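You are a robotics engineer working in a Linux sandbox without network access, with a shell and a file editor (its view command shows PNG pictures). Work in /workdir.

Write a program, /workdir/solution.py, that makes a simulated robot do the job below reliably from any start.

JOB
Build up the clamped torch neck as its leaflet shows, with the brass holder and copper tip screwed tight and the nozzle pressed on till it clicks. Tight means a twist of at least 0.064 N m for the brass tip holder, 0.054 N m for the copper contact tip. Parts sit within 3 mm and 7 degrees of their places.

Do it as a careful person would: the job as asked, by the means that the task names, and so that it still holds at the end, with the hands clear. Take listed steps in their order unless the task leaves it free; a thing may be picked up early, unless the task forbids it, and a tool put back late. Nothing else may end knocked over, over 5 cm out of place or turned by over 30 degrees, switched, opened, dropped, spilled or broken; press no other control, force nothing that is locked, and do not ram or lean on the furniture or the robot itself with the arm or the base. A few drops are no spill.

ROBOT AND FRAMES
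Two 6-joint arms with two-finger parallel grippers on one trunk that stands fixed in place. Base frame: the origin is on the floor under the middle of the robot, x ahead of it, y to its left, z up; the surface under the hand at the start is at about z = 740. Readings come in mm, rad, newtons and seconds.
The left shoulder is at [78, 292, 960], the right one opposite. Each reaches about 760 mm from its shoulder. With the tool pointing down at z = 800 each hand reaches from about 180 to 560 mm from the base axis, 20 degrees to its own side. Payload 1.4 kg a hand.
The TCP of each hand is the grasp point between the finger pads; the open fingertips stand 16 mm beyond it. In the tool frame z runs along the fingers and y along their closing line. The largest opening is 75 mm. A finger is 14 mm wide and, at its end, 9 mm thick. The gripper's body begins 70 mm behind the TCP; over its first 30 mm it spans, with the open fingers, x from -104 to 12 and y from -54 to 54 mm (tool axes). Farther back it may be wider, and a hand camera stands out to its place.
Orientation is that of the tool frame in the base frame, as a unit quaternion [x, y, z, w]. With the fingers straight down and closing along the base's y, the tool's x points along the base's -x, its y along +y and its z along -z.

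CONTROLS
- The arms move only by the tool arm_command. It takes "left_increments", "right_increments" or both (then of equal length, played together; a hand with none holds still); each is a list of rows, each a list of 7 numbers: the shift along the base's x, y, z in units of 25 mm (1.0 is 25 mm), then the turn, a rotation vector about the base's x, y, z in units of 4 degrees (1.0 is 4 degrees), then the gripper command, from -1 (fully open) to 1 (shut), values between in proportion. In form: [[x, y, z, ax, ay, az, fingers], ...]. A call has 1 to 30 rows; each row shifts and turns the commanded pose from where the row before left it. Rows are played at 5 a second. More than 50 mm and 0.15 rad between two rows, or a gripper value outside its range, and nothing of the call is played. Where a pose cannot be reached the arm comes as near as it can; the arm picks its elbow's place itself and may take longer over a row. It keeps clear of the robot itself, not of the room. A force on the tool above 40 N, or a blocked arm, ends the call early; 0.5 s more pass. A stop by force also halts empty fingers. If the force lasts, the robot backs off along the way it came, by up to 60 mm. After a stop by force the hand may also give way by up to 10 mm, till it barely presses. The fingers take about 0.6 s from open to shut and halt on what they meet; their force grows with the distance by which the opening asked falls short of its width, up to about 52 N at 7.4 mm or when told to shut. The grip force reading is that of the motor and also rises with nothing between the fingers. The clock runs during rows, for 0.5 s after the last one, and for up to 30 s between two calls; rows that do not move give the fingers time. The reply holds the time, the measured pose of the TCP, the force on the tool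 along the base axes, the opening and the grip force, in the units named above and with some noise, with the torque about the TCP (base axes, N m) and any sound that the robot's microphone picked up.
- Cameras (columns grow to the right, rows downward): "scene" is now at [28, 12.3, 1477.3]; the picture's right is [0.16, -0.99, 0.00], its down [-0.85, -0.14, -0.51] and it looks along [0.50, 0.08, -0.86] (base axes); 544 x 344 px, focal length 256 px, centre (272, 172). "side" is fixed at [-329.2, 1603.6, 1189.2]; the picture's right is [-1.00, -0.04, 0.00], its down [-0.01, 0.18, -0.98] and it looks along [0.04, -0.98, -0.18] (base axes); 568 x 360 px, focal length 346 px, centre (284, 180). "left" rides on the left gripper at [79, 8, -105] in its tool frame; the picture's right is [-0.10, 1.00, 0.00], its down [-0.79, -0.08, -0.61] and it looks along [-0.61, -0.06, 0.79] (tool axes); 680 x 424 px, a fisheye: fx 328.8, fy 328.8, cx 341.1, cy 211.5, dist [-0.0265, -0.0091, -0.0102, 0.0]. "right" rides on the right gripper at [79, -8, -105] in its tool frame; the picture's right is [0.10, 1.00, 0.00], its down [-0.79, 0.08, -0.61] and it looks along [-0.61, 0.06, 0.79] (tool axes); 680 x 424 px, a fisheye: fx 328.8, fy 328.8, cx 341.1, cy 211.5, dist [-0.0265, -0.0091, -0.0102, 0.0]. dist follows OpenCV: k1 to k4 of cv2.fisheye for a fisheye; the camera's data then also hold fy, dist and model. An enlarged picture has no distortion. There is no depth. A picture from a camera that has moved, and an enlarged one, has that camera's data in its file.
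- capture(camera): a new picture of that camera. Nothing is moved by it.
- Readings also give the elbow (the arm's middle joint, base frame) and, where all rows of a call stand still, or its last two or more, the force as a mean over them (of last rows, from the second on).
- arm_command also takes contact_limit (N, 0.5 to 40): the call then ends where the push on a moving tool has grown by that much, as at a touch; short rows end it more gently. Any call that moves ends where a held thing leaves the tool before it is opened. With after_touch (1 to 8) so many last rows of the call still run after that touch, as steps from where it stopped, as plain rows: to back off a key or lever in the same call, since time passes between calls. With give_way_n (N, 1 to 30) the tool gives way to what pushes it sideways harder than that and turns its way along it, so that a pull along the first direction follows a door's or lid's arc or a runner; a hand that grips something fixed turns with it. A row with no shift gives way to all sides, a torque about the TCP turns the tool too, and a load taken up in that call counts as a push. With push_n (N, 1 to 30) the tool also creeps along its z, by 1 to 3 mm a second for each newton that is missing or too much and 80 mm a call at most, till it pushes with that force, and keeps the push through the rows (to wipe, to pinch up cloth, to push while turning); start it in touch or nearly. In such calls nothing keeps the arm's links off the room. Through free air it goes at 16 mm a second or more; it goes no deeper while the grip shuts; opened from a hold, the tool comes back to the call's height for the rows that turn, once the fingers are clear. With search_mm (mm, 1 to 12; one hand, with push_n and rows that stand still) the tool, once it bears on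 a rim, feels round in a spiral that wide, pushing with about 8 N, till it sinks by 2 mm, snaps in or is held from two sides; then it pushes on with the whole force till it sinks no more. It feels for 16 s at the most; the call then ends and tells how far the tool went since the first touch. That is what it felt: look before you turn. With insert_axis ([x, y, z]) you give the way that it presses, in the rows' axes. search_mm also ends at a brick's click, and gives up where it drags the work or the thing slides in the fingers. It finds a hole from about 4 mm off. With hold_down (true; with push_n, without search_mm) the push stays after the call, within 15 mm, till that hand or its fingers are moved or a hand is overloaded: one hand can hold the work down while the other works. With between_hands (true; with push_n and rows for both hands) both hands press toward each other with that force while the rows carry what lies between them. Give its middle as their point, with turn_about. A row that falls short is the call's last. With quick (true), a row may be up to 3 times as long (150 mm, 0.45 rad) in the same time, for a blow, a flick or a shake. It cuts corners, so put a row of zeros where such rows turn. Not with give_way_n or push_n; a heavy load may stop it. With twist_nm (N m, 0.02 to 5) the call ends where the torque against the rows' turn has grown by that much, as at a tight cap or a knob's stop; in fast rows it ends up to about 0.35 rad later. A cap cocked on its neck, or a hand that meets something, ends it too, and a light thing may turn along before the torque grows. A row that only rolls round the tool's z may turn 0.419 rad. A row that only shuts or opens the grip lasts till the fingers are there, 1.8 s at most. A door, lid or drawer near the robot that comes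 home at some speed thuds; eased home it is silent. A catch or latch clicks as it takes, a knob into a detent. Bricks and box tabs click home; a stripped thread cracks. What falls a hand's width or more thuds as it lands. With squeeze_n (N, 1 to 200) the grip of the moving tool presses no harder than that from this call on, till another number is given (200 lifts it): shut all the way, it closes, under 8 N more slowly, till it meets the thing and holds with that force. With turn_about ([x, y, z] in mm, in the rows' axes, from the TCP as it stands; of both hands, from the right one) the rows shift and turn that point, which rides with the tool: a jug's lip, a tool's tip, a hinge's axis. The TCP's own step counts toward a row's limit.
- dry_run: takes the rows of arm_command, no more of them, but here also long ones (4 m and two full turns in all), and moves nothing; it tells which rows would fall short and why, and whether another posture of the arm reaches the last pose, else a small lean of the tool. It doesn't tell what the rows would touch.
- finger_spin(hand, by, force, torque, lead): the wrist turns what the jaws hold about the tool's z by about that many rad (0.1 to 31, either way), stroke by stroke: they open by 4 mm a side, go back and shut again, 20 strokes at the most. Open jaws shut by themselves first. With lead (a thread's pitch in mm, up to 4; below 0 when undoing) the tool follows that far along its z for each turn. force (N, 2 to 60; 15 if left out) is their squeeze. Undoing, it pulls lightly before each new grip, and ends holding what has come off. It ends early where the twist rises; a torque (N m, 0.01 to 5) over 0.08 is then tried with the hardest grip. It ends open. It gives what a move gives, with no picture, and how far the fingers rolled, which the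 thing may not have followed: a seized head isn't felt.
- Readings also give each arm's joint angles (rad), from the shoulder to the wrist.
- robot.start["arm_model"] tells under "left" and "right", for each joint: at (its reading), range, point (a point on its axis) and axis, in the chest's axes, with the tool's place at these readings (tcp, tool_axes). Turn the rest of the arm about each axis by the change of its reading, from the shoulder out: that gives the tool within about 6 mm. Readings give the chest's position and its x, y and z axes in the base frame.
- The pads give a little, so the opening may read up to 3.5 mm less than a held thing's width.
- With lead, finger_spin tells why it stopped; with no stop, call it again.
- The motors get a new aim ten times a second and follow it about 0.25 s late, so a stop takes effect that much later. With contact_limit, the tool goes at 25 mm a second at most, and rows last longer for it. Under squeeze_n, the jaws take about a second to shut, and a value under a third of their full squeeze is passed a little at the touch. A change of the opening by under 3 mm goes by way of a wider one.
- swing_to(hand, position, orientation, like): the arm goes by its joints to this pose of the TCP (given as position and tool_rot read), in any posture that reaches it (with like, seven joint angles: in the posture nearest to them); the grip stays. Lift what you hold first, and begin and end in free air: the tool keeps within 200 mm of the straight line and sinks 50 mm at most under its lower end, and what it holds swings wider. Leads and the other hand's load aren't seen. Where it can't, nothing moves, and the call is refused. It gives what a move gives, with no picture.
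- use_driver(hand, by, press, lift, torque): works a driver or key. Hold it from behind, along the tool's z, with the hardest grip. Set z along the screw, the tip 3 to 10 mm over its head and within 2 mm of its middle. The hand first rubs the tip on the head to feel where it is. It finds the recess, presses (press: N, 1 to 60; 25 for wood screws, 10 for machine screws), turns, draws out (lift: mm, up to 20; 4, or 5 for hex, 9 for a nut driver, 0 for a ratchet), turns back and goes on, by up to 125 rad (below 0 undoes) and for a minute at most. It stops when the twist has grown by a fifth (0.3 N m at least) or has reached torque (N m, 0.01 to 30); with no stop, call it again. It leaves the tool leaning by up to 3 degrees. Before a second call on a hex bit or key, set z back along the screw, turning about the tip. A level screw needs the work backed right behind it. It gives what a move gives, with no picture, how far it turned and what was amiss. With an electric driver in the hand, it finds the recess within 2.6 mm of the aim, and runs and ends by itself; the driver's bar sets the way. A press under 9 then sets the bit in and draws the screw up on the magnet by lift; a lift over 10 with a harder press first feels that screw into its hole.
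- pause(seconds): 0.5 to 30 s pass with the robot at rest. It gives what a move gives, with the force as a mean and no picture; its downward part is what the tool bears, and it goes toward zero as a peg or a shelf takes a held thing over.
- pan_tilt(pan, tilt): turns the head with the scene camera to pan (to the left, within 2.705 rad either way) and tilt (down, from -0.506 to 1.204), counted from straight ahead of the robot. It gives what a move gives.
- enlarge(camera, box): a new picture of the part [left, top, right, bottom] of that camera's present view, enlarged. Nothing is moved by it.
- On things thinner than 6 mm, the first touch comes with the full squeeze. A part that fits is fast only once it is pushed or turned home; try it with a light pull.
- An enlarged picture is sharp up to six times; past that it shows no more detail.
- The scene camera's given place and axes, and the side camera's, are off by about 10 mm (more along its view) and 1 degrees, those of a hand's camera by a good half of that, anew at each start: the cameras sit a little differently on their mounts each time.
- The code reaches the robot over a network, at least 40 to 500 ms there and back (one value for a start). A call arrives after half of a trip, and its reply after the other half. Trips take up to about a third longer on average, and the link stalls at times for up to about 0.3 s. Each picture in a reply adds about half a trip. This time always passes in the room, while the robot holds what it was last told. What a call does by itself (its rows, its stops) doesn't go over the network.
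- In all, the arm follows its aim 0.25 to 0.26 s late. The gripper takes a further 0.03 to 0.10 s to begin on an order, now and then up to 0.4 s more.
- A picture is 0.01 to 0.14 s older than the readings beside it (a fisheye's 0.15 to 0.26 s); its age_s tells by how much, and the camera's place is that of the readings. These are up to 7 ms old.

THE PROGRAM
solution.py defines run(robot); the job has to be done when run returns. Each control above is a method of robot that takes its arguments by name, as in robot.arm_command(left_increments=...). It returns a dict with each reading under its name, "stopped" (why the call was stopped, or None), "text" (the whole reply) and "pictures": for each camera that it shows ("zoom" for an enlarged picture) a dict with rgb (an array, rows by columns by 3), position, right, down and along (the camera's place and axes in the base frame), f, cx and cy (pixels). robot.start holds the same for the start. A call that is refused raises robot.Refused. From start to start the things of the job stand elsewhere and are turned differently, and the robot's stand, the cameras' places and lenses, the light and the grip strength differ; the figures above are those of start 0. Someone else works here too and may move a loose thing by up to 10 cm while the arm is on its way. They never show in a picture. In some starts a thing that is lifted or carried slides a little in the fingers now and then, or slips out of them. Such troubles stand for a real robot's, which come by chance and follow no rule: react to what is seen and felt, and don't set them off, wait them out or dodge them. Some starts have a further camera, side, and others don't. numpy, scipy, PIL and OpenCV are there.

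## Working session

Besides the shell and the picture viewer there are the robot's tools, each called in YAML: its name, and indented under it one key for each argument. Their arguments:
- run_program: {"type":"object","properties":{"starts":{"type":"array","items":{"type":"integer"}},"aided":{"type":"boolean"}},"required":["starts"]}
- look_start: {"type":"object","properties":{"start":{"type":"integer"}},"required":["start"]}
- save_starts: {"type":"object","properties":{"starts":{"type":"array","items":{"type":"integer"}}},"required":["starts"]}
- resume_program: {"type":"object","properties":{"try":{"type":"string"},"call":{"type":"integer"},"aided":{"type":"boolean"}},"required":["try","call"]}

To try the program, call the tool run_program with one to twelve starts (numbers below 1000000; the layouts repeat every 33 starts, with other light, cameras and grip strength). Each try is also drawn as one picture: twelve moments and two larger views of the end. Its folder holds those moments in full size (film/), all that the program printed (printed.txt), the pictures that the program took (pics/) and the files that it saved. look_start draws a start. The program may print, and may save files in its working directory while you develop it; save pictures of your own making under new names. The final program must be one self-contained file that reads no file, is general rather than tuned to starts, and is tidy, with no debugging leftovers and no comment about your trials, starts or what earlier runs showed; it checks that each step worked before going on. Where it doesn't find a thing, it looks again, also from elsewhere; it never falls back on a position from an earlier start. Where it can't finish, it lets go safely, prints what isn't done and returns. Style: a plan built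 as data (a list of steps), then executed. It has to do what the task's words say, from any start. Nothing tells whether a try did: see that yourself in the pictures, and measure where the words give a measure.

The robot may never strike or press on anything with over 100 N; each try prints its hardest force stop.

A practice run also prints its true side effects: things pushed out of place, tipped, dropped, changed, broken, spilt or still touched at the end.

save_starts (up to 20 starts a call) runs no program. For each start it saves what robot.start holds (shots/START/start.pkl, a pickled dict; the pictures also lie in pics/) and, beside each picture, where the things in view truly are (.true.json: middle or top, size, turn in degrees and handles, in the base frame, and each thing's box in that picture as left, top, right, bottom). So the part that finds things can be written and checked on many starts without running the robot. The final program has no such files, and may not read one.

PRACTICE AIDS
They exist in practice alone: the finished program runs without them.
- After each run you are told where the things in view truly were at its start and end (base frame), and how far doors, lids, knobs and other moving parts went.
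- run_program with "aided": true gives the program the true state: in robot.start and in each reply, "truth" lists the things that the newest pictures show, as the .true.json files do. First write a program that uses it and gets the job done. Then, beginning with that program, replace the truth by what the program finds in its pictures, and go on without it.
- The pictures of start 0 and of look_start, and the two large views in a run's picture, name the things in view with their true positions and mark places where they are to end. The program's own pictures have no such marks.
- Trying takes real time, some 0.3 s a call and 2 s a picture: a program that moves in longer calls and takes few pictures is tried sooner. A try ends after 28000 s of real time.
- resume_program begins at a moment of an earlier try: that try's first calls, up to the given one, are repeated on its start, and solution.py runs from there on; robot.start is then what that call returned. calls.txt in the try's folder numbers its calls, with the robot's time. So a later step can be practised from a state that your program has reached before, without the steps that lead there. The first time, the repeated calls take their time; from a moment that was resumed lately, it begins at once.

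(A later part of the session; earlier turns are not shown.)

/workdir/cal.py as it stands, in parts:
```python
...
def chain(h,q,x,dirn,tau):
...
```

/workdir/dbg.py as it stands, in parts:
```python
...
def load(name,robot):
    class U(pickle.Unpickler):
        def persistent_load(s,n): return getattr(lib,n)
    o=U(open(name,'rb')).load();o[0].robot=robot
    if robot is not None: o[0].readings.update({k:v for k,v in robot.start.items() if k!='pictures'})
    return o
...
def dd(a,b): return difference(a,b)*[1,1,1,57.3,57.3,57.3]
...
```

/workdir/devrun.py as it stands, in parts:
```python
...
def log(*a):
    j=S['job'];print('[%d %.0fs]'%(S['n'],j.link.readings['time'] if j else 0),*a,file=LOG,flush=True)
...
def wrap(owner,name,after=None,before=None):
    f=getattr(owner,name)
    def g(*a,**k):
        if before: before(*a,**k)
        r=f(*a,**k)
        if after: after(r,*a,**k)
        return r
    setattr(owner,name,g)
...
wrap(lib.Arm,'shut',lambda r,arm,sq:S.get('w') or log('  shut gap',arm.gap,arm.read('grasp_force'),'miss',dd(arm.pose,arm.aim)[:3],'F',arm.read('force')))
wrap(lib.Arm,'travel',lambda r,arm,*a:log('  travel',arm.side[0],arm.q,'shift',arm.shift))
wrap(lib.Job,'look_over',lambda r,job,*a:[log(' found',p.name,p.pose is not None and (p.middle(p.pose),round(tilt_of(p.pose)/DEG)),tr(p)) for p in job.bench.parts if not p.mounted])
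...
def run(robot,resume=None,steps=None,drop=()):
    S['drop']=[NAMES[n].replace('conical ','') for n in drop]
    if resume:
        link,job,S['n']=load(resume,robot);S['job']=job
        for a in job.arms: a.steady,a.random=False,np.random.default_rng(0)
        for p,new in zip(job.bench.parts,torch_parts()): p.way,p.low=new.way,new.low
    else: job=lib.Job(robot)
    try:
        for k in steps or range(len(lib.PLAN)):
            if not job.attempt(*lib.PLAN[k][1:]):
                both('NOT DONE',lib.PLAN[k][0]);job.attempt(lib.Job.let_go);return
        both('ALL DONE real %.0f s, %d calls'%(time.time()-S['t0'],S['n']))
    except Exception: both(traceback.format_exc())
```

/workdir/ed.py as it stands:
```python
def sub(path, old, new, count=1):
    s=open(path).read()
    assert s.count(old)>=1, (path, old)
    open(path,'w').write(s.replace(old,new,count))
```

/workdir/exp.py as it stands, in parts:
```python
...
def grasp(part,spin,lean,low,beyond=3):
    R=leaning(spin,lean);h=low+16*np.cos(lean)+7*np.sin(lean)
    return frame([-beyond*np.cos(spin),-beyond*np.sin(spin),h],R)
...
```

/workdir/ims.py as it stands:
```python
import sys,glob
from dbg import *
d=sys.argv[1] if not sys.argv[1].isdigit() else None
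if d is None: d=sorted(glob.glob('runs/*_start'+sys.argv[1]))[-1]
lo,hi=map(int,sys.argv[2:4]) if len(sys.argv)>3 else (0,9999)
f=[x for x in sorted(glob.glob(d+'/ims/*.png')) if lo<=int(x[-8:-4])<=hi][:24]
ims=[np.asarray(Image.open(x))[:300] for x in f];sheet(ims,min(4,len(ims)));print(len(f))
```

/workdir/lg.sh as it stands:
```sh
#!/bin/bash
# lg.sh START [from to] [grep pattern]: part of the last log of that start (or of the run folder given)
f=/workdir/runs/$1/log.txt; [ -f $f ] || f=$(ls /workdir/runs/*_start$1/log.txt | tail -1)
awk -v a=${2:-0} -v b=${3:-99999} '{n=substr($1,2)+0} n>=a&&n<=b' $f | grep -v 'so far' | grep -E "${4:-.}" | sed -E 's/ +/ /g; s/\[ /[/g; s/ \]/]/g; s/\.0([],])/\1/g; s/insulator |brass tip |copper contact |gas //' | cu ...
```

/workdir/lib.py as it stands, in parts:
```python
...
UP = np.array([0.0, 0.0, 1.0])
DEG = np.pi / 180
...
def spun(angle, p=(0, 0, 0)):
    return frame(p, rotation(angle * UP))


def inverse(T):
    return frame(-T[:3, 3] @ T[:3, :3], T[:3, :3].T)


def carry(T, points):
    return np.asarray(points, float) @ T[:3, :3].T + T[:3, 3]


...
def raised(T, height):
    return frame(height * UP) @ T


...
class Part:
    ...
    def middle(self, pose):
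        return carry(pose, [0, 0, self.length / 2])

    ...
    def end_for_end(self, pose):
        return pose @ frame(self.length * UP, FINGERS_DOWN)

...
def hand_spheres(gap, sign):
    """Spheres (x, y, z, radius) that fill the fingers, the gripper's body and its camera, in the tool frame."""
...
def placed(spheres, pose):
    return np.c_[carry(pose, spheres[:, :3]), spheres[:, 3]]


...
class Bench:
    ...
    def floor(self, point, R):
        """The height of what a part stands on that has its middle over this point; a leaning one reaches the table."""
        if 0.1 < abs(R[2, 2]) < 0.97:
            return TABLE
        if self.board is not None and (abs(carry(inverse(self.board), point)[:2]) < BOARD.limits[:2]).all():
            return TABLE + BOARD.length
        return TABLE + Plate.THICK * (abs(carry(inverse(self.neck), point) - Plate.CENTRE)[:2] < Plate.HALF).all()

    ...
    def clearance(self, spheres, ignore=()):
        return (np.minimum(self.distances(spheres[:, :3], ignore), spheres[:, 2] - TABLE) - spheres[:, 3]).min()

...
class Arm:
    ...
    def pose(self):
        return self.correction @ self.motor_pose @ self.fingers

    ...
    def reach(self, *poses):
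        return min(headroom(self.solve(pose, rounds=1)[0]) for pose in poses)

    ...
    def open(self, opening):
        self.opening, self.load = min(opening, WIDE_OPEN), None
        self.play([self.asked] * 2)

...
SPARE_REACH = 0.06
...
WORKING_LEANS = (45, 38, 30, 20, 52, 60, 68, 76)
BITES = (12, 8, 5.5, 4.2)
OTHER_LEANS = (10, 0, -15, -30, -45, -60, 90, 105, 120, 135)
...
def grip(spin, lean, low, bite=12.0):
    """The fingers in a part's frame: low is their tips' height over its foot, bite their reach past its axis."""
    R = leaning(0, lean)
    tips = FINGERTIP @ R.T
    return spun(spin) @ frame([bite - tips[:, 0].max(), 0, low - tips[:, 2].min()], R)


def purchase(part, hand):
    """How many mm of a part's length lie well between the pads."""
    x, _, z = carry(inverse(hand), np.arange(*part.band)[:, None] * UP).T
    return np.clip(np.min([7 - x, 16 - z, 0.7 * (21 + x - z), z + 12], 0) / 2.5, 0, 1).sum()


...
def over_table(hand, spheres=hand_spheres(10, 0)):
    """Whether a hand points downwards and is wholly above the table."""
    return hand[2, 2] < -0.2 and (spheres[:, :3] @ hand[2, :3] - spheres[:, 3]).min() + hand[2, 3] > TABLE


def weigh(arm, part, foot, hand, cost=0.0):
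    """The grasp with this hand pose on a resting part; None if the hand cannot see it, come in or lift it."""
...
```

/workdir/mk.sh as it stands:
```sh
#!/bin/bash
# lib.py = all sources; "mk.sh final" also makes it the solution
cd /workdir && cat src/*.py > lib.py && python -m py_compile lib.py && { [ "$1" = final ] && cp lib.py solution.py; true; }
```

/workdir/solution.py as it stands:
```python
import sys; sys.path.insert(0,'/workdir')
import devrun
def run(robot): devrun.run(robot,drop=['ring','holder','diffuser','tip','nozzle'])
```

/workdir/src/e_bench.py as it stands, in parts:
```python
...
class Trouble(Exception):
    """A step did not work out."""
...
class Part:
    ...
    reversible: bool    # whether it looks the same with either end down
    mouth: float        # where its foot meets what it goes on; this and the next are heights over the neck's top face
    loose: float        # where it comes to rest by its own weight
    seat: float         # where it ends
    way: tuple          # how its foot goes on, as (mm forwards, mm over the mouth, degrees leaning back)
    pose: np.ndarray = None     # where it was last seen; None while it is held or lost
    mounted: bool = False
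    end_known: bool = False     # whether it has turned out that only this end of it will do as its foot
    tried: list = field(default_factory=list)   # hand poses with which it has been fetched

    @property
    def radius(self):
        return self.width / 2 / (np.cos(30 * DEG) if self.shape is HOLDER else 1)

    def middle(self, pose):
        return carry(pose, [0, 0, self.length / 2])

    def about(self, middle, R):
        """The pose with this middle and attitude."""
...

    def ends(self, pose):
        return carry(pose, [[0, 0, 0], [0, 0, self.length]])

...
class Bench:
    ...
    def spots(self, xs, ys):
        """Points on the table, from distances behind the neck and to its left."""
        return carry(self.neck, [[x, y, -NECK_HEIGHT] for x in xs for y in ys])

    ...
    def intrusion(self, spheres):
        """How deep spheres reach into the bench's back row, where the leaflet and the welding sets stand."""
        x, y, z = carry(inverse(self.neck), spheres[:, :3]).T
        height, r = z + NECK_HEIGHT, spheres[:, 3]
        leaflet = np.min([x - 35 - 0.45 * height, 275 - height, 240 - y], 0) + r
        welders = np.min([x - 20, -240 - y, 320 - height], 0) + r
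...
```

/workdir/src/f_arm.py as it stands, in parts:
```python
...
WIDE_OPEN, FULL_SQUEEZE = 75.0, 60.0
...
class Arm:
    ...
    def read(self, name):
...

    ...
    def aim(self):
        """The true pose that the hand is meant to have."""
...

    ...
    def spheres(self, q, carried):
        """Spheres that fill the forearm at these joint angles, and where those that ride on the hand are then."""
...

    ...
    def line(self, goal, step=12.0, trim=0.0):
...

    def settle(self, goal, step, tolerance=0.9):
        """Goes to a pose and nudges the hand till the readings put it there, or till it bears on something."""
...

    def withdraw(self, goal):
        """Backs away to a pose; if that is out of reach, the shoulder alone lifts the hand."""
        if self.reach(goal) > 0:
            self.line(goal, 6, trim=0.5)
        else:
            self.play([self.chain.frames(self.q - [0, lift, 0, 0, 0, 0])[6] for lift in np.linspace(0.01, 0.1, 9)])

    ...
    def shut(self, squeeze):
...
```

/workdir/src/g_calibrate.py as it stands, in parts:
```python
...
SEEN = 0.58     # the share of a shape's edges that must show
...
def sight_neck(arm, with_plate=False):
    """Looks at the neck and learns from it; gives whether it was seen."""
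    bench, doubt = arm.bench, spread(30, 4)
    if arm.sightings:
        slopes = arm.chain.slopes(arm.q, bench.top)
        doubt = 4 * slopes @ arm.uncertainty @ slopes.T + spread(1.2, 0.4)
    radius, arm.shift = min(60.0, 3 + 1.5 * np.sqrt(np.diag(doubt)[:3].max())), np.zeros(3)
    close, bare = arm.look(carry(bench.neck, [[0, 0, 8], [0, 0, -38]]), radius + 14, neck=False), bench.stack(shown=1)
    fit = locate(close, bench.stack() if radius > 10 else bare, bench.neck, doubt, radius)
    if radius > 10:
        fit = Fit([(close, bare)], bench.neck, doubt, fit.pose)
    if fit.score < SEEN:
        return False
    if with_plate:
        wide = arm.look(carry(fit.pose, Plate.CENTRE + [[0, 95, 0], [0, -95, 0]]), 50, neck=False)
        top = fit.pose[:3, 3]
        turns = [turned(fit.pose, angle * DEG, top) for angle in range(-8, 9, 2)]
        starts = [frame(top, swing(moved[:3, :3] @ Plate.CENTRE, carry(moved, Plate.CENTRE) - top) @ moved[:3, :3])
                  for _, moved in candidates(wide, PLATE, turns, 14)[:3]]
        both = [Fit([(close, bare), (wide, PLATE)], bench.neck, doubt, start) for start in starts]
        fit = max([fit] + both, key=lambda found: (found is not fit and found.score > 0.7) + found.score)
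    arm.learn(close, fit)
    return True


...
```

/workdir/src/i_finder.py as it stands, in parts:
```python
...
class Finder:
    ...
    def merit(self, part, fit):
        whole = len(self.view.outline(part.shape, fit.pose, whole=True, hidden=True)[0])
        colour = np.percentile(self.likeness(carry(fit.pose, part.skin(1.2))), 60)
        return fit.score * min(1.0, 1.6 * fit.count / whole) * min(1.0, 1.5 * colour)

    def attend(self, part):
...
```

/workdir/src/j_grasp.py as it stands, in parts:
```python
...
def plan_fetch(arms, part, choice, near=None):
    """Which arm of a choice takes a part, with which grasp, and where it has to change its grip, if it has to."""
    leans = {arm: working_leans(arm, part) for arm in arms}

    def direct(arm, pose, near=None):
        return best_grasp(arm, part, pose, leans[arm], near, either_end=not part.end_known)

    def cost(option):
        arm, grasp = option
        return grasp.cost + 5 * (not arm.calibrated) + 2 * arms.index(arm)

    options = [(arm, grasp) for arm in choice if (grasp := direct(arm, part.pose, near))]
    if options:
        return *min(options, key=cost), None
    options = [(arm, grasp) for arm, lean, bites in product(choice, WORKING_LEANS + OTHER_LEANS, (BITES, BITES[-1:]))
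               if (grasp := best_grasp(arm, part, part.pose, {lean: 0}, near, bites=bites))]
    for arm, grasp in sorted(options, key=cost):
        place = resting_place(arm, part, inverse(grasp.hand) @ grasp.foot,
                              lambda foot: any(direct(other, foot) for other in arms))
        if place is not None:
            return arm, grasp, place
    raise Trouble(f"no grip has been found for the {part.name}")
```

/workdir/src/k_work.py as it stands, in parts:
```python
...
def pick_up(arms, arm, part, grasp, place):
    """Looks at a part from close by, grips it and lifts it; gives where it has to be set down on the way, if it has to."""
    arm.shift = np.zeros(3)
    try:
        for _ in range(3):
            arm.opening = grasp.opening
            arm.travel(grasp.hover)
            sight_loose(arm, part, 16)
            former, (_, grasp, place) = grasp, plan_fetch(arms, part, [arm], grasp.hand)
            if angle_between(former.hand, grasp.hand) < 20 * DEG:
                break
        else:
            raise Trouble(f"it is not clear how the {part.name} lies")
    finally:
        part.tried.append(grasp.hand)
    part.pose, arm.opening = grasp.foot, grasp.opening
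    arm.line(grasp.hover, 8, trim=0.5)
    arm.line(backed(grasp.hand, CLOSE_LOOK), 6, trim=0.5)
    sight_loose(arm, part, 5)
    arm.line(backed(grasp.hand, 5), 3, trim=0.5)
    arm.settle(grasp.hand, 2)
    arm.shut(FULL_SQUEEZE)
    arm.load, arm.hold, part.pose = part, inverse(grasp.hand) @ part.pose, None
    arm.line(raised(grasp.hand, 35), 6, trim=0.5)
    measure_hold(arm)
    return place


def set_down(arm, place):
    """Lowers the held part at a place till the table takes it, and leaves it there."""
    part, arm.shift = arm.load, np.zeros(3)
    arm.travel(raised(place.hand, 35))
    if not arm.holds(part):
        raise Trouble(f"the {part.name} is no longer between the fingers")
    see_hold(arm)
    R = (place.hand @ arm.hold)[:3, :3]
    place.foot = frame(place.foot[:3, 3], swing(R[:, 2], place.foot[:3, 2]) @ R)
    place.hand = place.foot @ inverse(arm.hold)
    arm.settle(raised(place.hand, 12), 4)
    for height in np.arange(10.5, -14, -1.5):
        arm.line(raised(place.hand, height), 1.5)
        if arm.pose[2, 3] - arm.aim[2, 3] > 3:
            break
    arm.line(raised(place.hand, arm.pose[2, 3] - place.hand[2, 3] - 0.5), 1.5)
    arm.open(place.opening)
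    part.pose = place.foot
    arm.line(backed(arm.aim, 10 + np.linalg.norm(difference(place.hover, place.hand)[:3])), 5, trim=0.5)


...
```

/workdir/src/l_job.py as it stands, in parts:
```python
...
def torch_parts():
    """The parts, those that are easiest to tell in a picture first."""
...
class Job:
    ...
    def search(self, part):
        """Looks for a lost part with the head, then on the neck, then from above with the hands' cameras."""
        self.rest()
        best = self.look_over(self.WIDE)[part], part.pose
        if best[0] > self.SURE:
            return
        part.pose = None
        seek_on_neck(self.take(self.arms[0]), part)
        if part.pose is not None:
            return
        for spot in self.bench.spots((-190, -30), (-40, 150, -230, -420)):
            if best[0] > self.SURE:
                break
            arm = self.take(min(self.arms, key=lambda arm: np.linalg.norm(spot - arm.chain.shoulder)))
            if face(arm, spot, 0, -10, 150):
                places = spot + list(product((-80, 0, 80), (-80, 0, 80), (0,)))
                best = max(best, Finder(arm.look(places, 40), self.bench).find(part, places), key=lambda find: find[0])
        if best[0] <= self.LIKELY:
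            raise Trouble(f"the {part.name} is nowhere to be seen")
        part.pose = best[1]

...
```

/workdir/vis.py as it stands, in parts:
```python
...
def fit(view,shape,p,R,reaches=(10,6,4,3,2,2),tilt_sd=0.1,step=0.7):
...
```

```bash
cd /workdir; cp dev.sol solution.py; for s in 1 2 5 10 15 42; do echo == $s; ./lg.sh 043_start$s 0 9999 'DROP|found|merit|Trouble|plan|heard' | uniq -f2 | grep -A40 DROP | grep -v 'no grip' | cut -c1-150 | tail -14; done
```

```text
== 1
[97 136s] plan ring l c4 l45 lo2 o14 p7 [498.77 53.63 758.66] z[35.09 20.25] yaw -150.0 None
[134 185s] plan holder l c0 l45 lo9 o14 p11 [356.19 119.64 765.27] z[17.05 -36.83] yaw 115.1 None
[138 194s] plan holder l c0 l45 lo9 o14 p11 [356.02 119.53 765.26] z[19.36 -35.59] yaw 118.5 None
[151 213s] DROP holder [-20.03 6.9 236.08]
[152 215s] !! arm_command heard: thud
[153 217s] Trouble: test drop.
[170 225s] merit tip 0.97
[170 225s] merit holder 0.95
[170 225s] merit nozzle 0.97
[170 225s] merit diffuser 0.70
[170 225s] found tip (array([358.32, -196.78, 757.02]), 0) ([354, -200, 757], -112, 0, [740, 774])
[170 225s] found holder (array([514.74, 59.79, 745.99]), 90) ([511, 53, 746], -172, 90, [737, 755])
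[170 225s] found nozzle (array([385.61, 277.59, 778.06]), 0) ([385, 270, 778], 110, 0, [740, 816])
[170 225s] found diffuser (array([496.02, 109.01, 751.99]), 0) ([480, 126, 750], -87, 90, [738, 762])
== 2
[71 105s] DROP ring [-60.45 -24.52 180.13]
[72 107s] !! arm_command heard: thud
[73 109s] Trouble: test drop.
[90 118s] merit ring 0.99
[90 118s] merit tip 0.96
[90 118s] merit holder 0.85
[90 118s] merit nozzle 0.97
[90 118s] merit diffuser 0.93
[90 118s] found ring (array([507.6 , 36.84, 746.01]), 0) ([502, 46, 746], 93, 0, [740, 752])
[90 118s] found tip (array([325.07, 199.07, 757.04]), 0) ([322, 208, 757], 84, 0, [740, 774])
[90 118s] found holder (array([488.8 , -99.48, 753.02]), 0) ([483, -89, 753], -92, 0, [740, 766])
[90 118s] found nozzle (array([475.04, 18.31, 778.11]), 0) ([470, 28, 778], 122, 0, [740, 816])
[90 118s] found diffuser (array([453.58, -139.09, 752.05]), 1) ([448, -128, 752], -61, 0, [740, 764])
== 5
[266 371s] found diffuser (array([498.38, 51.01, 752.02]), 1) ([492, 44, 752], 151, 0, [740, 764])
[266 371s] plan holder l c11 l76 lo9 o14 p14 [469.54 208.86 758.5] z[-0.39 13.45] yaw 93.5 None
[270 414s] plan holder l c11 l76 lo9 o14 p14 [469.66 208.78 758.53] z[-0.67 13.85] yaw 94.5 None
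[427 675s] plan diffuser l c0 l45 lo4 o14 p14 [495.58 51.09 760.3] z[40.29 -0.39] yaw -179.4 None
[431 682s] plan diffuser l c0 l45 lo4 o14 p14 [495.53 51.01 760.26] z[40.51 0.01] yaw -180.0 None
[445 701s] DROP diffuser [-15.76 -25.31 220.4]
[446 703s] !! arm_command heard: thud, thud
[447 704s] Trouble: test drop.
[471 713s] merit tip 0.96
[471 713s] merit nozzle 0.88
[471 713s] merit diffuser 0.76
[471 713s] found tip (array([447.05, -80.02, 757.01]), 0) ([441, -86, 757], 150, 0, [740, 774])
[471 713s] found nozzle (array([324.07, 123.37, 778.07]), 0) ([319, 116, 778], 14, 0, [740, 816])
[471 713s] found diffuser (array([651.92, -77.92, 749.73]), 91) ([488, 29, 750], 73, 90, [736, 764])
== 10
[100 166s] plan ring l c1 l45 lo1 o14 p8 [389.69 200.75 757.46] z[-0.03 -40.51] yaw 90.0 None
[134 220s] plan holder l c0 l45 lo9 o14 p11 [439.13 77.54 765.29] z[39.88 6.87] yaw -170.2 None
[138 229s] plan holder l c0 l45 lo9 o14 p11 [439.11 77.55 765.26] z[39.95 6.72] yaw -170.4 None
[150 249s] DROP holder [-61.86 45.55 156.74]
[151 251s] !! arm_command heard: thud
[152 253s] Trouble: test drop.
[170 265s] merit tip 1.00
[170 265s] merit holder 0.85
[170 265s] merit nozzle 0.94
[170 265s] merit diffuser 0.89
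[170 265s] found tip (array([283.08, -130.93, 756.97]), 0) ([283, -128, 757], -67, 0, [740, 774])
[170 265s] found holder (array([492.08, -8.56, 753.44]), 90) ([493, -11, 754], 39, 90, [745, 763])
[170 265s] found nozzle (array([363.78, -201.7 , 778.02]), 0) ([362, -200, 778], 62, 0, [740, 816])
[170 265s] found diffuser (array([428. , -144.08, 752.06]), 1) ([427, -144, 752], 61, 0, [740, 764])
== 15
[360 590s] merit diffuser 0.85
[360 590s] found tip (array([495.89, 154.22, 756.96]), 0) ([492, 142, 757], -119, 0, [740, 774])
[360 590s] found nozzle (array([412.25, 138.57, 778.06]), 0) ([409, 127, 778], 17, 0, [740, 816])
[360 590s] found diffuser (array([449.44, -36.09, 752.06]), 1) ([444, -47, 752], -138, 0, [740, 764])
[360 590s] plan diffuser l c1 l45 lo5 o14 p13 [447.05 -37.44 761.55] z[34.76 19.97] yaw -149.7 None
[365 614s] plan diffuser l c2 l45 lo4 o14 p17 [443.51 -39.52 760.26] z[35.06 20.3] yaw -149.9 None
[400 668s] plan tip l c0 l45 lo11 o14 p10 [495.89 157.08 767.22] z[-0.02 -40.58] yaw 90.0 None
[404 679s] plan tip l c0 l45 lo11 o14 p10 [495.89 157.07 767.26] z[-0. -40.51] yaw 90.0 None
[418 699s] DROP tip [-11.53 64.69 99.42]
[420 702s] Trouble: test drop.
[437 712s] merit tip 0.89
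[437 712s] merit nozzle 0.96
[437 712s] found tip (array([650.6 , 237.25, 744.76]), 91) ([500, 138, 745], -165, 90, [739, 752])
[437 712s] found nozzle (array([412.26, 138.57, 778.06]), 0) ([409, 127, 778], 17, 0, [740, 816])
== 42
[69 94s] DROP ring [-43.78 -29.17 182.56]
[70 96s] !! arm_command heard: thud, thud
[71 98s] Trouble: test drop.
[93 107s] merit ring 0.18
[93 107s] merit tip 0.97
[93 107s] merit holder 0.93
[93 107s] merit nozzle 0.91
[93 107s] merit diffuser 0.98
[93 107s] found ring False ([1367, 596, 15], 3, 90, [-6, 35])
[93 107s] found tip (array([324.9 , -176.56, 756.97]), 0) ([337, -186, 757], -94, 0, [740, 774])
[93 107s] found holder (array([376.37, -102.7 , 752.99]), 0) ([390, -112, 753], 21, 0, [740, 766])
[93 107s] found nozzle (array([304.2 , 52.17, 777.99]), 0) ([319, 43, 778], -48, 0, [740, 816])
[93 107s] found diffuser (array([561.65, 115.24, 752.02]), 0) ([577, 103, 752], -148, 0, [740, 764])
```

```bash
cd /workdir; ./lg.sh 043_start5 0 270 'Trouble|plan holder|holder (held|loose)|shut|!!|DROP' | cut -c1-175 | tail -22; python - <<'E'
from dbg import *
import glob
ims=[np.asarray(Image.open(sorted(glob.glob(f'runs/043_start{s}/film/*'))[-1]).convert('RGB')) for s in (1,2,10,15)]
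print(ims[0].shape)
E
ls runs/043_start1/pics | tail -8
```

```text
[68 97s] Trouble: the ring is not where it was.
[104 150s] shut gap 27.3 55.8 miss [1.07 -0.64 0.27] F [-1. 0.5 1.4]
[109 155s] DROP ring [-68.27 -15.53 114.6]
[110 157s] !! arm_command heard: thud
[111 159s] Trouble: test drop.
[148 225s] shut gap 27.0 56.2 miss [0.66 -0.24 0.54] F [-0.5 -0.9 0.]
[179 269s] see holder loose [1.52 2.77 -0.07 0.88 0.07 -2.11] 0.93 306 | rel [-93.66 -73.33 -143.05] gap 28.5 ([462, 100, 753], -180, 0, [740, 766])
[183 274s] see holder loose [-0.24 -0.97 -0.39 0.4 0.04 0.1] 0.86 306 | rel [-95.4 -77.03 -143.39] gap 28.5 ([462, 100, 753], -180, 0, [740, 766])
[186 279s] shut gap 10.8 56.1 miss [0.02 -0.25 -1.82] F [2.3 -0.5 0.1]
[189 282s] see holder held [0.19 -0.44 2. -0.05 -0.19 -0.] 0.91 194 | rel [-94.77 -76.5 -107.15] gap 10.8 ([462, 99, 788], 180, 0, [775, 801])
[191 286s] DROP holder [-27.08 -5.09 213.15]
[192 288s] !! arm_command heard: thud
[193 290s] Trouble: test drop.
[221 327s] see holder loose [-0.5 0.46 5.58 0.08 2.59 1.79] 0.86 306 | rel [-88.84 22.01 -131.31] gap 27.8 ([466, 209, 746], 123, 90, [740, 752])
[225 332s] see holder loose [0.43 -0.37 -0.63 0.41 0.76 -0.06] 0.70 306 | rel [-87.51 21.26 -137.64] gap 27.8 ([466, 209, 746], 123, 90, [740, 752])
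[228 339s] !! arm_command stopped in row 3 (left hand): the held thing left the tool; the commanded pose is now the measured one
[228 339s] Trouble: the left arm stopped short: stopped in row 3 (left hand): the held thing left the tool; the commanded pose is now the measured one.
[234 346s] see holder loose [-4.61 -2.57 5.05 1.26 -5.54 -6.32] 0.82 306 | rel [-92.56 19.06 -131.96] gap 28.0 ([463, 207, 746], 110, 90, [740, 752])
[238 354s] see holder loose [-1.21 0.27 0.1 4. 5.86 0.82] 0.79 306 | rel [-90.57 21.67 -136.91] gap 28.0 ([463, 207, 746], 110, 90, [740, 752])
[241 360s] shut gap 0.0 42.7 miss [1.69 -2.33 3.88] F [-0.6 0.9 3.1]
[242 362s] Trouble: the holder is not between the fingers.
[270 414s] see holder loose [0.73 -0.11 0.87 0.47 0.05 0.98] 0.86 306 | rel [-92.38 18.9 -136.11] gap 28.1 ([463, 207, 746], 109, 90, [740, 752])
(400, 640, 3)
194_zoom.json
194_zoom.png
195_zoom.json
195_zoom.png
196_zoom.json
196_zoom.png
197_zoom.json
197_zoom.png
```

```bash
cd /workdir; cat > t15.py <<'E'
from dbg import *
import sys,time,collections
for s,k in((1,2),(2,0),(10,2)):
    link,job,n=load(f'runs/043_start{s}/step99.pkl',None)
    b=job.bench;part=b.parts[k];L=inverse(b.neck)
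    print(s,part.name,'mid',carry(L,part.middle(part.pose))+143*UP,'axis',(L@part.pose)[:3,2],'board',carry(L,b.board[:3,3]),[ (p.name[-6:],np.round(carry(L,p.pose[:3,3])[:2])) for p in b.parts if p is not part and not p.mounted])
    for arm in job.arms:
        why=collections.Counter();best={}
        for lean,higher,bite in product(WORKING_LEANS+OTHER_LEANS,(0,1.2,3,7,14,28),BITES):
            held=grip(0,lean*DEG,part.low+higher,bite)
            if purchase(part,held)<=3: continue
            for foot,spin in product([part.pose,part.end_for_end(part.pose)],np.arange(0,360,15)*DEG):
                hand=foot@spun(spin)@held
                if not over_table(hand): continue
                if arm.reach(hand)<SPARE_REACH: why['reach']+=1;continue
                sp=hand_spheres(2*part.radius+7,arm.chain.sign);sp[:,3]+=0.05*np.linalg.norm(sp[:,:3]-14*UP,axis=1)
                c=b.clearance(placed(sp,hand))
                if c<0:
                    why['room']+=1;best[c]=(lean,higher,bite,round(spin/DEG));continue
                g=weigh(arm,part,foot,hand);why['ok' if g else 'other']+=1
        print('  ',arm.side,dict(why),[(round(c,1),best[c]) for c in sorted(best)[-3:]])
E
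python t15.py
```

```text
1 brass tip holder mid [-45.76 -22.57   5.99] axis [-0.13  0.99  0.  ] board [-131.05   -7.21 -142.97] [('ct tip', array([-204., -278.])), ('nozzle', array([-173.,  196.])), ('ffuser', array([-64.,  27.]))]
   left {'reach': 182, 'room': 75} [(np.float64(-3.1), (-45, 1.2, 4.2, 165)), (np.float64(-2.9), (-45, 3, 4.2, 165)), (np.float64(-2.4), (-45, 7, 4.2, 165))]
   right {'reach': 195, 'room': 62} [(np.float64(-3.4), (120, 7, 4.2, 345)), (np.float64(-3.4), (105, 7, 4.2, 345)), (np.float64(-2.5), (120, 14, 4.2, 345))]
2 insulator ring mid [-54.89 -29.16   6.01] axis [0. 0. 1.] board [-154.51  -35.47 -142.97] [('ct tip', array([-237.,  134.])), ('holder', array([ -74., -165.])), ('nozzle', array([-87., -48.])), ('ffuser', array([-110., -205.]))]
   left {'room': 783, 'reach': 921} [(np.float64(-5.7), (45, 0, 4.2, 30)), (np.float64(-5.3), (45, 1.2, 5.5, 30)), (np.float64(-4.6), (45, 1.2, 4.2, 30))]
   right {'room': 341, 'reach': 1363} [(np.float64(-5.8), (30, 1.2, 4.2, 30)), (np.float64(-5.3), (45, 1.2, 5.5, 30)), (np.float64(-5.2), (45, 1.2, 4.2, 30))]
10 brass tip holder mid [-13.   -36.68  13.44] axis [-0.62  0.79 -0.  ] board [-151.88  -21.52 -142.97] [('ct tip', array([-225., -154.])), ('nozzle', array([-145., -227.])), ('ffuser', array([ -80., -171.]))]
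   left {'reach': 1372, 'room': 400} [(np.float64(-6.7), (-45, 7, 4.2, 150)), (np.float64(-6.7), (-45, 3, 4.2, 150)), (np.float64(-6.5), (-45, 7, 4.2, 165))]
   right {'reach': 922, 'room': 850} [(np.float64(-4.5), (60, 3, 4.2, 345)), (np.float64(-4.5), (60, 1.2, 4.2, 345)), (np.float64(-4.5), (60, 0, 4.2, 345))]
```

```bash
cd /workdir
for d in runs/03[3-6]_* runs/041_* runs/043_*; do [ -f $d/log.txt ] || continue; python - $d <<'E'
import sys,re
import numpy as np
d=sys.argv[1];out=[];last=None
for l in open(d+'/log.txt'):
    m=re.match(r'\[(\d+) (\d+)s\]\s+(.*)',l)
    if not m: continue
    n,t,s=int(m[1]),int(m[2]),m[3]
    if s.startswith('shut'): last=t
    if 'left the tool' in s and s.startswith('!!'): out.append(f'LEFT@{n}(+{t-last}s)')
    if 'between the fingers' in s: out.append(f'NB@{n}(+{t-last}s)')
    if 'not where it was' in s: out.append(f'moved@{n}')
    k=re.match(r'see (.*?) held \[(.*?)\] ([\d.]+)',s)
    if k:
        v=np.array(k[2].split(),float)
        if float(k[3])>0.7 and (np.linalg.norm(v[:3])>3.5 or np.linalg.norm(v[3:5])>5): out.append(f'slide {k[1][-6:]}@{n}(+{t-last}s {np.linalg.norm(v[:3]):.0f}mm {np.linalg.norm(v[3:5]):.0f}d)')
print(d[5:],*out)
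E
done
```

```text
033_start0 NB@79(+26s) NB@128(+24s) slide r ring@163(+7s 5mm 0d)
034_start0
035_start13
035_start16 slide ffuser@241(+11s 4mm 0d) moved@262 moved@289 moved@316 slide ct tip@351(+2s 5mm 1d)
036_start11
036_start12 moved@51 slide holder@164(+6s 2mm 24d) slide holder@194(+2s 1mm 5d)
036_start14 moved@296 slide ct tip@379(+26s 3mm 15d)
036_start18
036_start6 moved@50 moved@341
036_start8 slide r ring@65(+2s 3mm 5d)
041_start12 slide holder@115(+11s 1mm 27d) slide holder@149(+16s 4mm 2d) slide holder@223(+3s 1mm 25d) NB@587(+12s)
041_start14 moved@47 slide ct tip@403(+16s 6mm 14d)
041_start17
041_start19 slide nozzle@488(+3s 13mm 1d)
041_start3
041_start4
041_start7 moved@65
041_start9
043_start1
043_start10
043_start15
043_start2
043_start42
043_start5 moved@68 LEFT@228(+60s) NB@242(+2s)
```

```bash
cd /workdir; W=230 ./lg.sh 043_start5 214 280 | grep -v -E 'merit|found' ; python ims.py runs/043_start5 218 280
```

```text
[217 298s] plan holder l c9 l68 lo9 o14 p12 [470.67 226.25 758.32] z[4.71 -21.67] yaw -79.8 None
[219 326s] travel l [-0.07 0.69 1.83 0.56 1.19 1.68] shift [0. 0. 0.]
[221 327s] see holder loose [-0.5 0.46 5.58 0.08 2.59 1.79] 0.86 306 | rel [-88.84 22.01 -131.31] gap 27.8 ([466, 209, 746], 123, 90, [740, 752])
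[221 327s] plan holder l c9 l68 lo9 o14 p12 [470.98 226.15 758.5] z[2.96 -21.32] yaw -76.9 None
[225 332s] see holder loose [0.43 -0.37 -0.63 0.41 0.76 -0.06] 0.70 306 | rel [-87.51 21.26 -137.64] gap 27.8 ([466, 209, 746], 123, 90, [740, 752])
[228 339s] !! arm_command stopped in row 3 (left hand): the held thing left the tool; the commanded pose is now the measured one
[228 339s] Trouble: the left arm stopped short: stopped in row 3 (left hand): the held thing left the tool; the commanded pose is now the measured one.
[230 343s] plan holder l c14 l68 lo9 o14 p12 [471.13 226.18 758.49] z[2.34 -21.46] yaw -76.7 None
[232 345s] travel l [-0.07 0.71 1.8 0.61 1.2 1.72] shift [0. 0. 0.]
[234 346s] see holder loose [-4.61 -2.57 5.05 1.26 -5.54 -6.32] 0.82 306 | rel [-92.56 19.06 -131.96] gap 28.0 ([463, 207, 746], 110, 90, [740, 752])
[234 346s] plan holder l c14 l68 lo9 o14 p12 [470.83 226.14 758.48] z[5.19 -21.04] yaw -85.3 None
[238 354s] see holder loose [-1.21 0.27 0.1 4. 5.86 0.82] 0.79 306 | rel [-90.57 21.67 -136.91] gap 28.0 ([463, 207, 746], 110, 90, [740, 752])
[241 360s] shut gap 0.0 42.7 miss [1.69 -2.33 3.88] F [-0.6 0.9 3.1]
[242 362s] Trouble: the holder is not between the fingers.
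[246 371s] travel l [0. 0. 0.91 1.49 1.57 0.01] shift [4.53 2.14 -6.27]
[266 371s] plan holder l c11 l76 lo9 o14 p14 [469.54 208.86 758.5] z[-0.39 13.45] yaw 93.5 None
[268 413s] travel l [0.43 0.89 1.37 0.99 1.78 -1.07] shift [0. 0. 0.]
[270 414s] see holder loose [0.73 -0.11 0.87 0.47 0.05 0.98] 0.86 306 | rel [-92.38 18.9 -136.11] gap 28.1 ([463, 207, 746], 109, 90, [740, 752])
[270 414s] plan holder l c11 l76 lo9 o14 p14 [469.66 208.78 758.53] z[-0.67 13.85] yaw 94.5 None
[274 420s] see holder loose [0.23 0.11 -0.51 0.2 -0.04 0.09] 0.80 306 | rel [-94.66 45.05 -137.51] gap 28.1 ([463, 207, 746], 109, 90, [740, 752])
[277 426s] shut gap 12.6 56.5 miss [-0.06 1.13 -1.08] F [-1.3 0.1 0.9]
[280 428s] see holder held [0.32 -0.52 0.64 2.75 0.81 -0.68] 0.72 236 | rel [-93.79 44.23 -104.21] gap 12.7 ([465, 207, 777], 95, 92, [770, 783])
7
```

View /workdir/v/a.png

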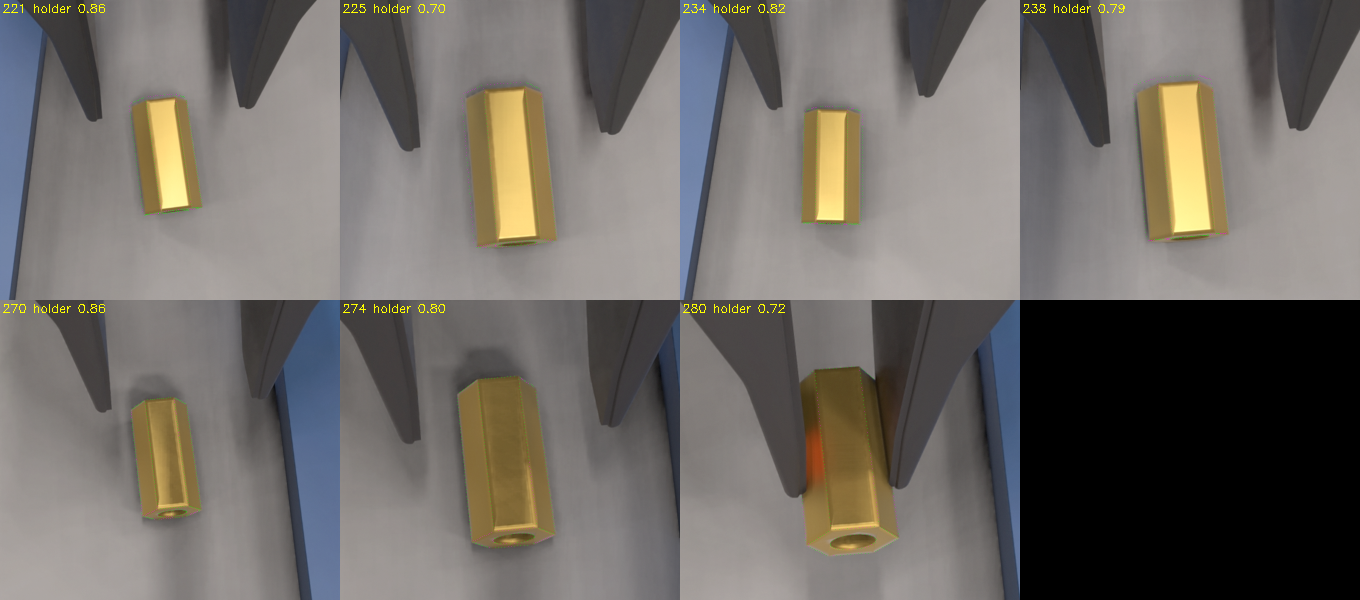

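```bash
cd /workdir; python - <<'E'
from ed import sub
sub('src/f_arm.py','''    def withdraw(self, goal):
''','''    def touch_down(self, pose, depth, press):
        """Lowers the hand, to at most depth below a pose, till something bears it, and stays press mm below there."""
        for height in np.arange(self.aim[2, 3] - pose[2, 3] - 1.5, -depth, -1.5):
            self.line(raised(pose, height), 1.5)
            if self.pose[2, 3] - self.aim[2, 3] > 3:
                break
        self.line(raised(pose, self.pose[2, 3] - pose[2, 3] - press), 1.5)

    def withdraw(self, goal):
''')
sub('src/k_work.py','''    for height in np.arange(10.5, -14, -1.5):
        arm.line(raised(place.hand, height), 1.5)
        if arm.pose[2, 3] - arm.aim[2, 3] > 3:
            break
    arm.line(raised(place.hand, arm.pose[2, 3] - place.hand[2, 3] - 0.5), 1.5)
''','''    arm.touch_down(place.hand, 14, 0.5)
''')
sub('src/k_work.py','''    arm.settle(grasp.hand, 2)
    arm.shut(FULL_SQUEEZE)
    arm.load, arm.hold, part.pose = part, inverse(grasp.hand) @ part.pose, None
''','''    arm.settle(grasp.hand, 2)
    if part.width < 15 and abs(part.pose[2, 2]) < 0.1 and not part.end_known_on_neck:
        arm.touch_down(grasp.hand, 10, 0.0)
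    arm.shut(FULL_SQUEEZE)
    arm.load, arm.hold, part.pose = part, inverse(grasp.hand) @ part.pose, None
'''.replace(' and not part.end_known_on_neck',''))
sub('src/e_bench.py','''    tried: list = field(default_factory=list)   # hand poses with which it has been fetched
''','''    tried: list = field(default_factory=list)   # hand poses with which it has been fetched
    letdowns: list = field(default_factory=list)    # places where it seemed to be but could not be had
''')
sub('src/e_bench.py','''    def ends(self, pose):
''','''    def lose(self):
        self.letdowns.append(self.middle(self.pose))
        self.pose = None

    def ends(self, pose):
''')
sub('src/g_calibrate.py','''    if fit.score < SEEN:
        part.pose = None
        raise Trouble(f"the {part.name} is not where it was")
''','''    if fit.score < SEEN:
        part.lose()
        raise Trouble(f"the {part.name} is not where it was")
''')
sub('src/j_grasp.py','''    raise Trouble(f"no grip has been found for the {part.name}")
''','''    part.lose()
    raise Trouble(f"no grip has been found for the {part.name}")
''')
sub('src/i_finder.py','''        return fit.score * min(1.0, 1.6 * fit.count / whole) * min(1.0, 1.5 * colour)
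''','''        doubts = sum(np.linalg.norm(part.middle(fit.pose) - place) < 25 for place in part.letdowns)
        doubts += self.bench.intrusion(placed(part.spheres(), fit.pose)) > 20
        return fit.score * min(1.0, 1.6 * fit.count / whole) * min(1.0, 1.5 * colour) * 0.75 ** doubts
''')
sub('src/l_job.py','''        for spot in self.bench.spots((-190, -30), (-40, 150, -230, -420)):
            if best[0] > self.SURE:
                break
''','''        spots = list(self.bench.spots((-30, -190), (-40, 150, -230, -420)))
        for spot in ([] if best[1] is None else [part.middle(best[1])]) + spots:
            if best[0] > self.SURE:
                break
''')
sub('devrun.py','''        for p,new in zip(job.bench.parts,torch_parts()): p.way,p.low=new.way,new.low
''','''        for p,new in zip(job.bench.parts,torch_parts()): p.way,p.low,p.letdowns=new.way,new.low,getattr(p,'letdowns',[])
''')
sub('devrun.py','''wrap(lib.Arm,'travel',''','''wrap(lib.Arm,'settle',lambda r,arm,goal,*a:log('  settled',dd(arm.pose,goal)[:3],'F',arm.read('force')))
wrap(lib.Arm,'touch_down',lambda r,arm,goal,*a:log('  touched',dd(arm.pose,goal)[:3],'F',arm.read('force')))
wrap(lib.Arm,'travel',''')
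E
grep -n "def search" -A26 src/l_job.py; cat t8.py
```

```text
62:    def search(self, part):
63-        """Looks for a lost part with the head, then on the neck, then from above with the hands' cameras."""
64-        self.rest()
65-        best = self.look_over(self.WIDE)[part], part.pose
66-        if best[0] > self.SURE:
67-            return
68-        part.pose = None
69-        seek_on_neck(self.take(self.arms[0]), part)
70-        if part.pose is not None:
71-            return
72-        spots = list(self.bench.spots((-30, -190), (-40, 150, -230, -420)))
73-        for spot in ([] if best[1] is None else [part.middle(best[1])]) + spots:
74-            if best[0] > self.SURE:
75-                break
76-            arm = self.take(min(self.arms, key=lambda arm: np.linalg.norm(spot - arm.chain.shoulder)))
77-            if face(arm, spot, 0, -10, 150):
78-                places = spot + list(product((-80, 0, 80), (-80, 0, 80), (0,)))
79-                best = max(best, Finder(arm.look(places, 40), self.bench).find(part, places), key=lambda find: find[0])
80-        if best[0] <= self.LIKELY:
81-            raise Trouble(f"the {part.name} is nowhere to be seen")
82-        part.pose = best[1]
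83-
84-    def rest(self, but=None):
85-        for arm in self.arms:
86-            if arm is not but:
87-                arm.rest()
88-
from dbg import *
import time,sys
H=pickle.load(open('heads.pkl','rb'));ims=[];out={}
for n,V,T in surveys([int(a) for a in sys.argv[1:]]):
    v=V[2];v.pose,neck,B=H[n];N=frame([*NECKS[n][:2],883],rotation(NECKS[n][2]*DEG*UP));M=N@inverse(neck)
    b=Bench(mkparts());b.neck,b.board=neck,B;F=Finder(v,b);t=time.time()
    places=carry(neck,[[x,y,-143] for x in np.arange(-260,30,80) for y in np.arange(-300,230,80)]);print(n,end=' ')
    for k in range(5):
        p=b.parts[k];m,p.pose=F.find(p,places);tr=T.get(p.name) or T.get('conical '+p.name)
        if p.pose is None: print('NONE',end=' ');continue
        e=carry(M,p.middle(p.pose))-tr['centre'] if tr else np.zeros(3)
        print('| %.2f %3.0f %3.0f %3.0f t%2.0f/%2.0f'%(m,*e,tilt_of(p.pose)/DEG,tr['tilt'] if tr else -1),end=' ')
        ims.append(draw(v,[(p.shape,p.pose)],1,(100,100),False))
    print('%.1fs'%(time.time()-t));out[n]=b
sheet(ims,15)
class L: robot=None;readings={'time':0}
if len(sys.argv)==1: save('benches.pkl',L(),out)
```

```bash
cd /workdir; sed -i 's/part.middle(fit.pose) - place) < 25 for place/part.middle(fit.pose) - place) < 12 for place/' src/i_finder.py; ./mk.sh; cp dev.sol solution.py
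```

```text
(no output)
```

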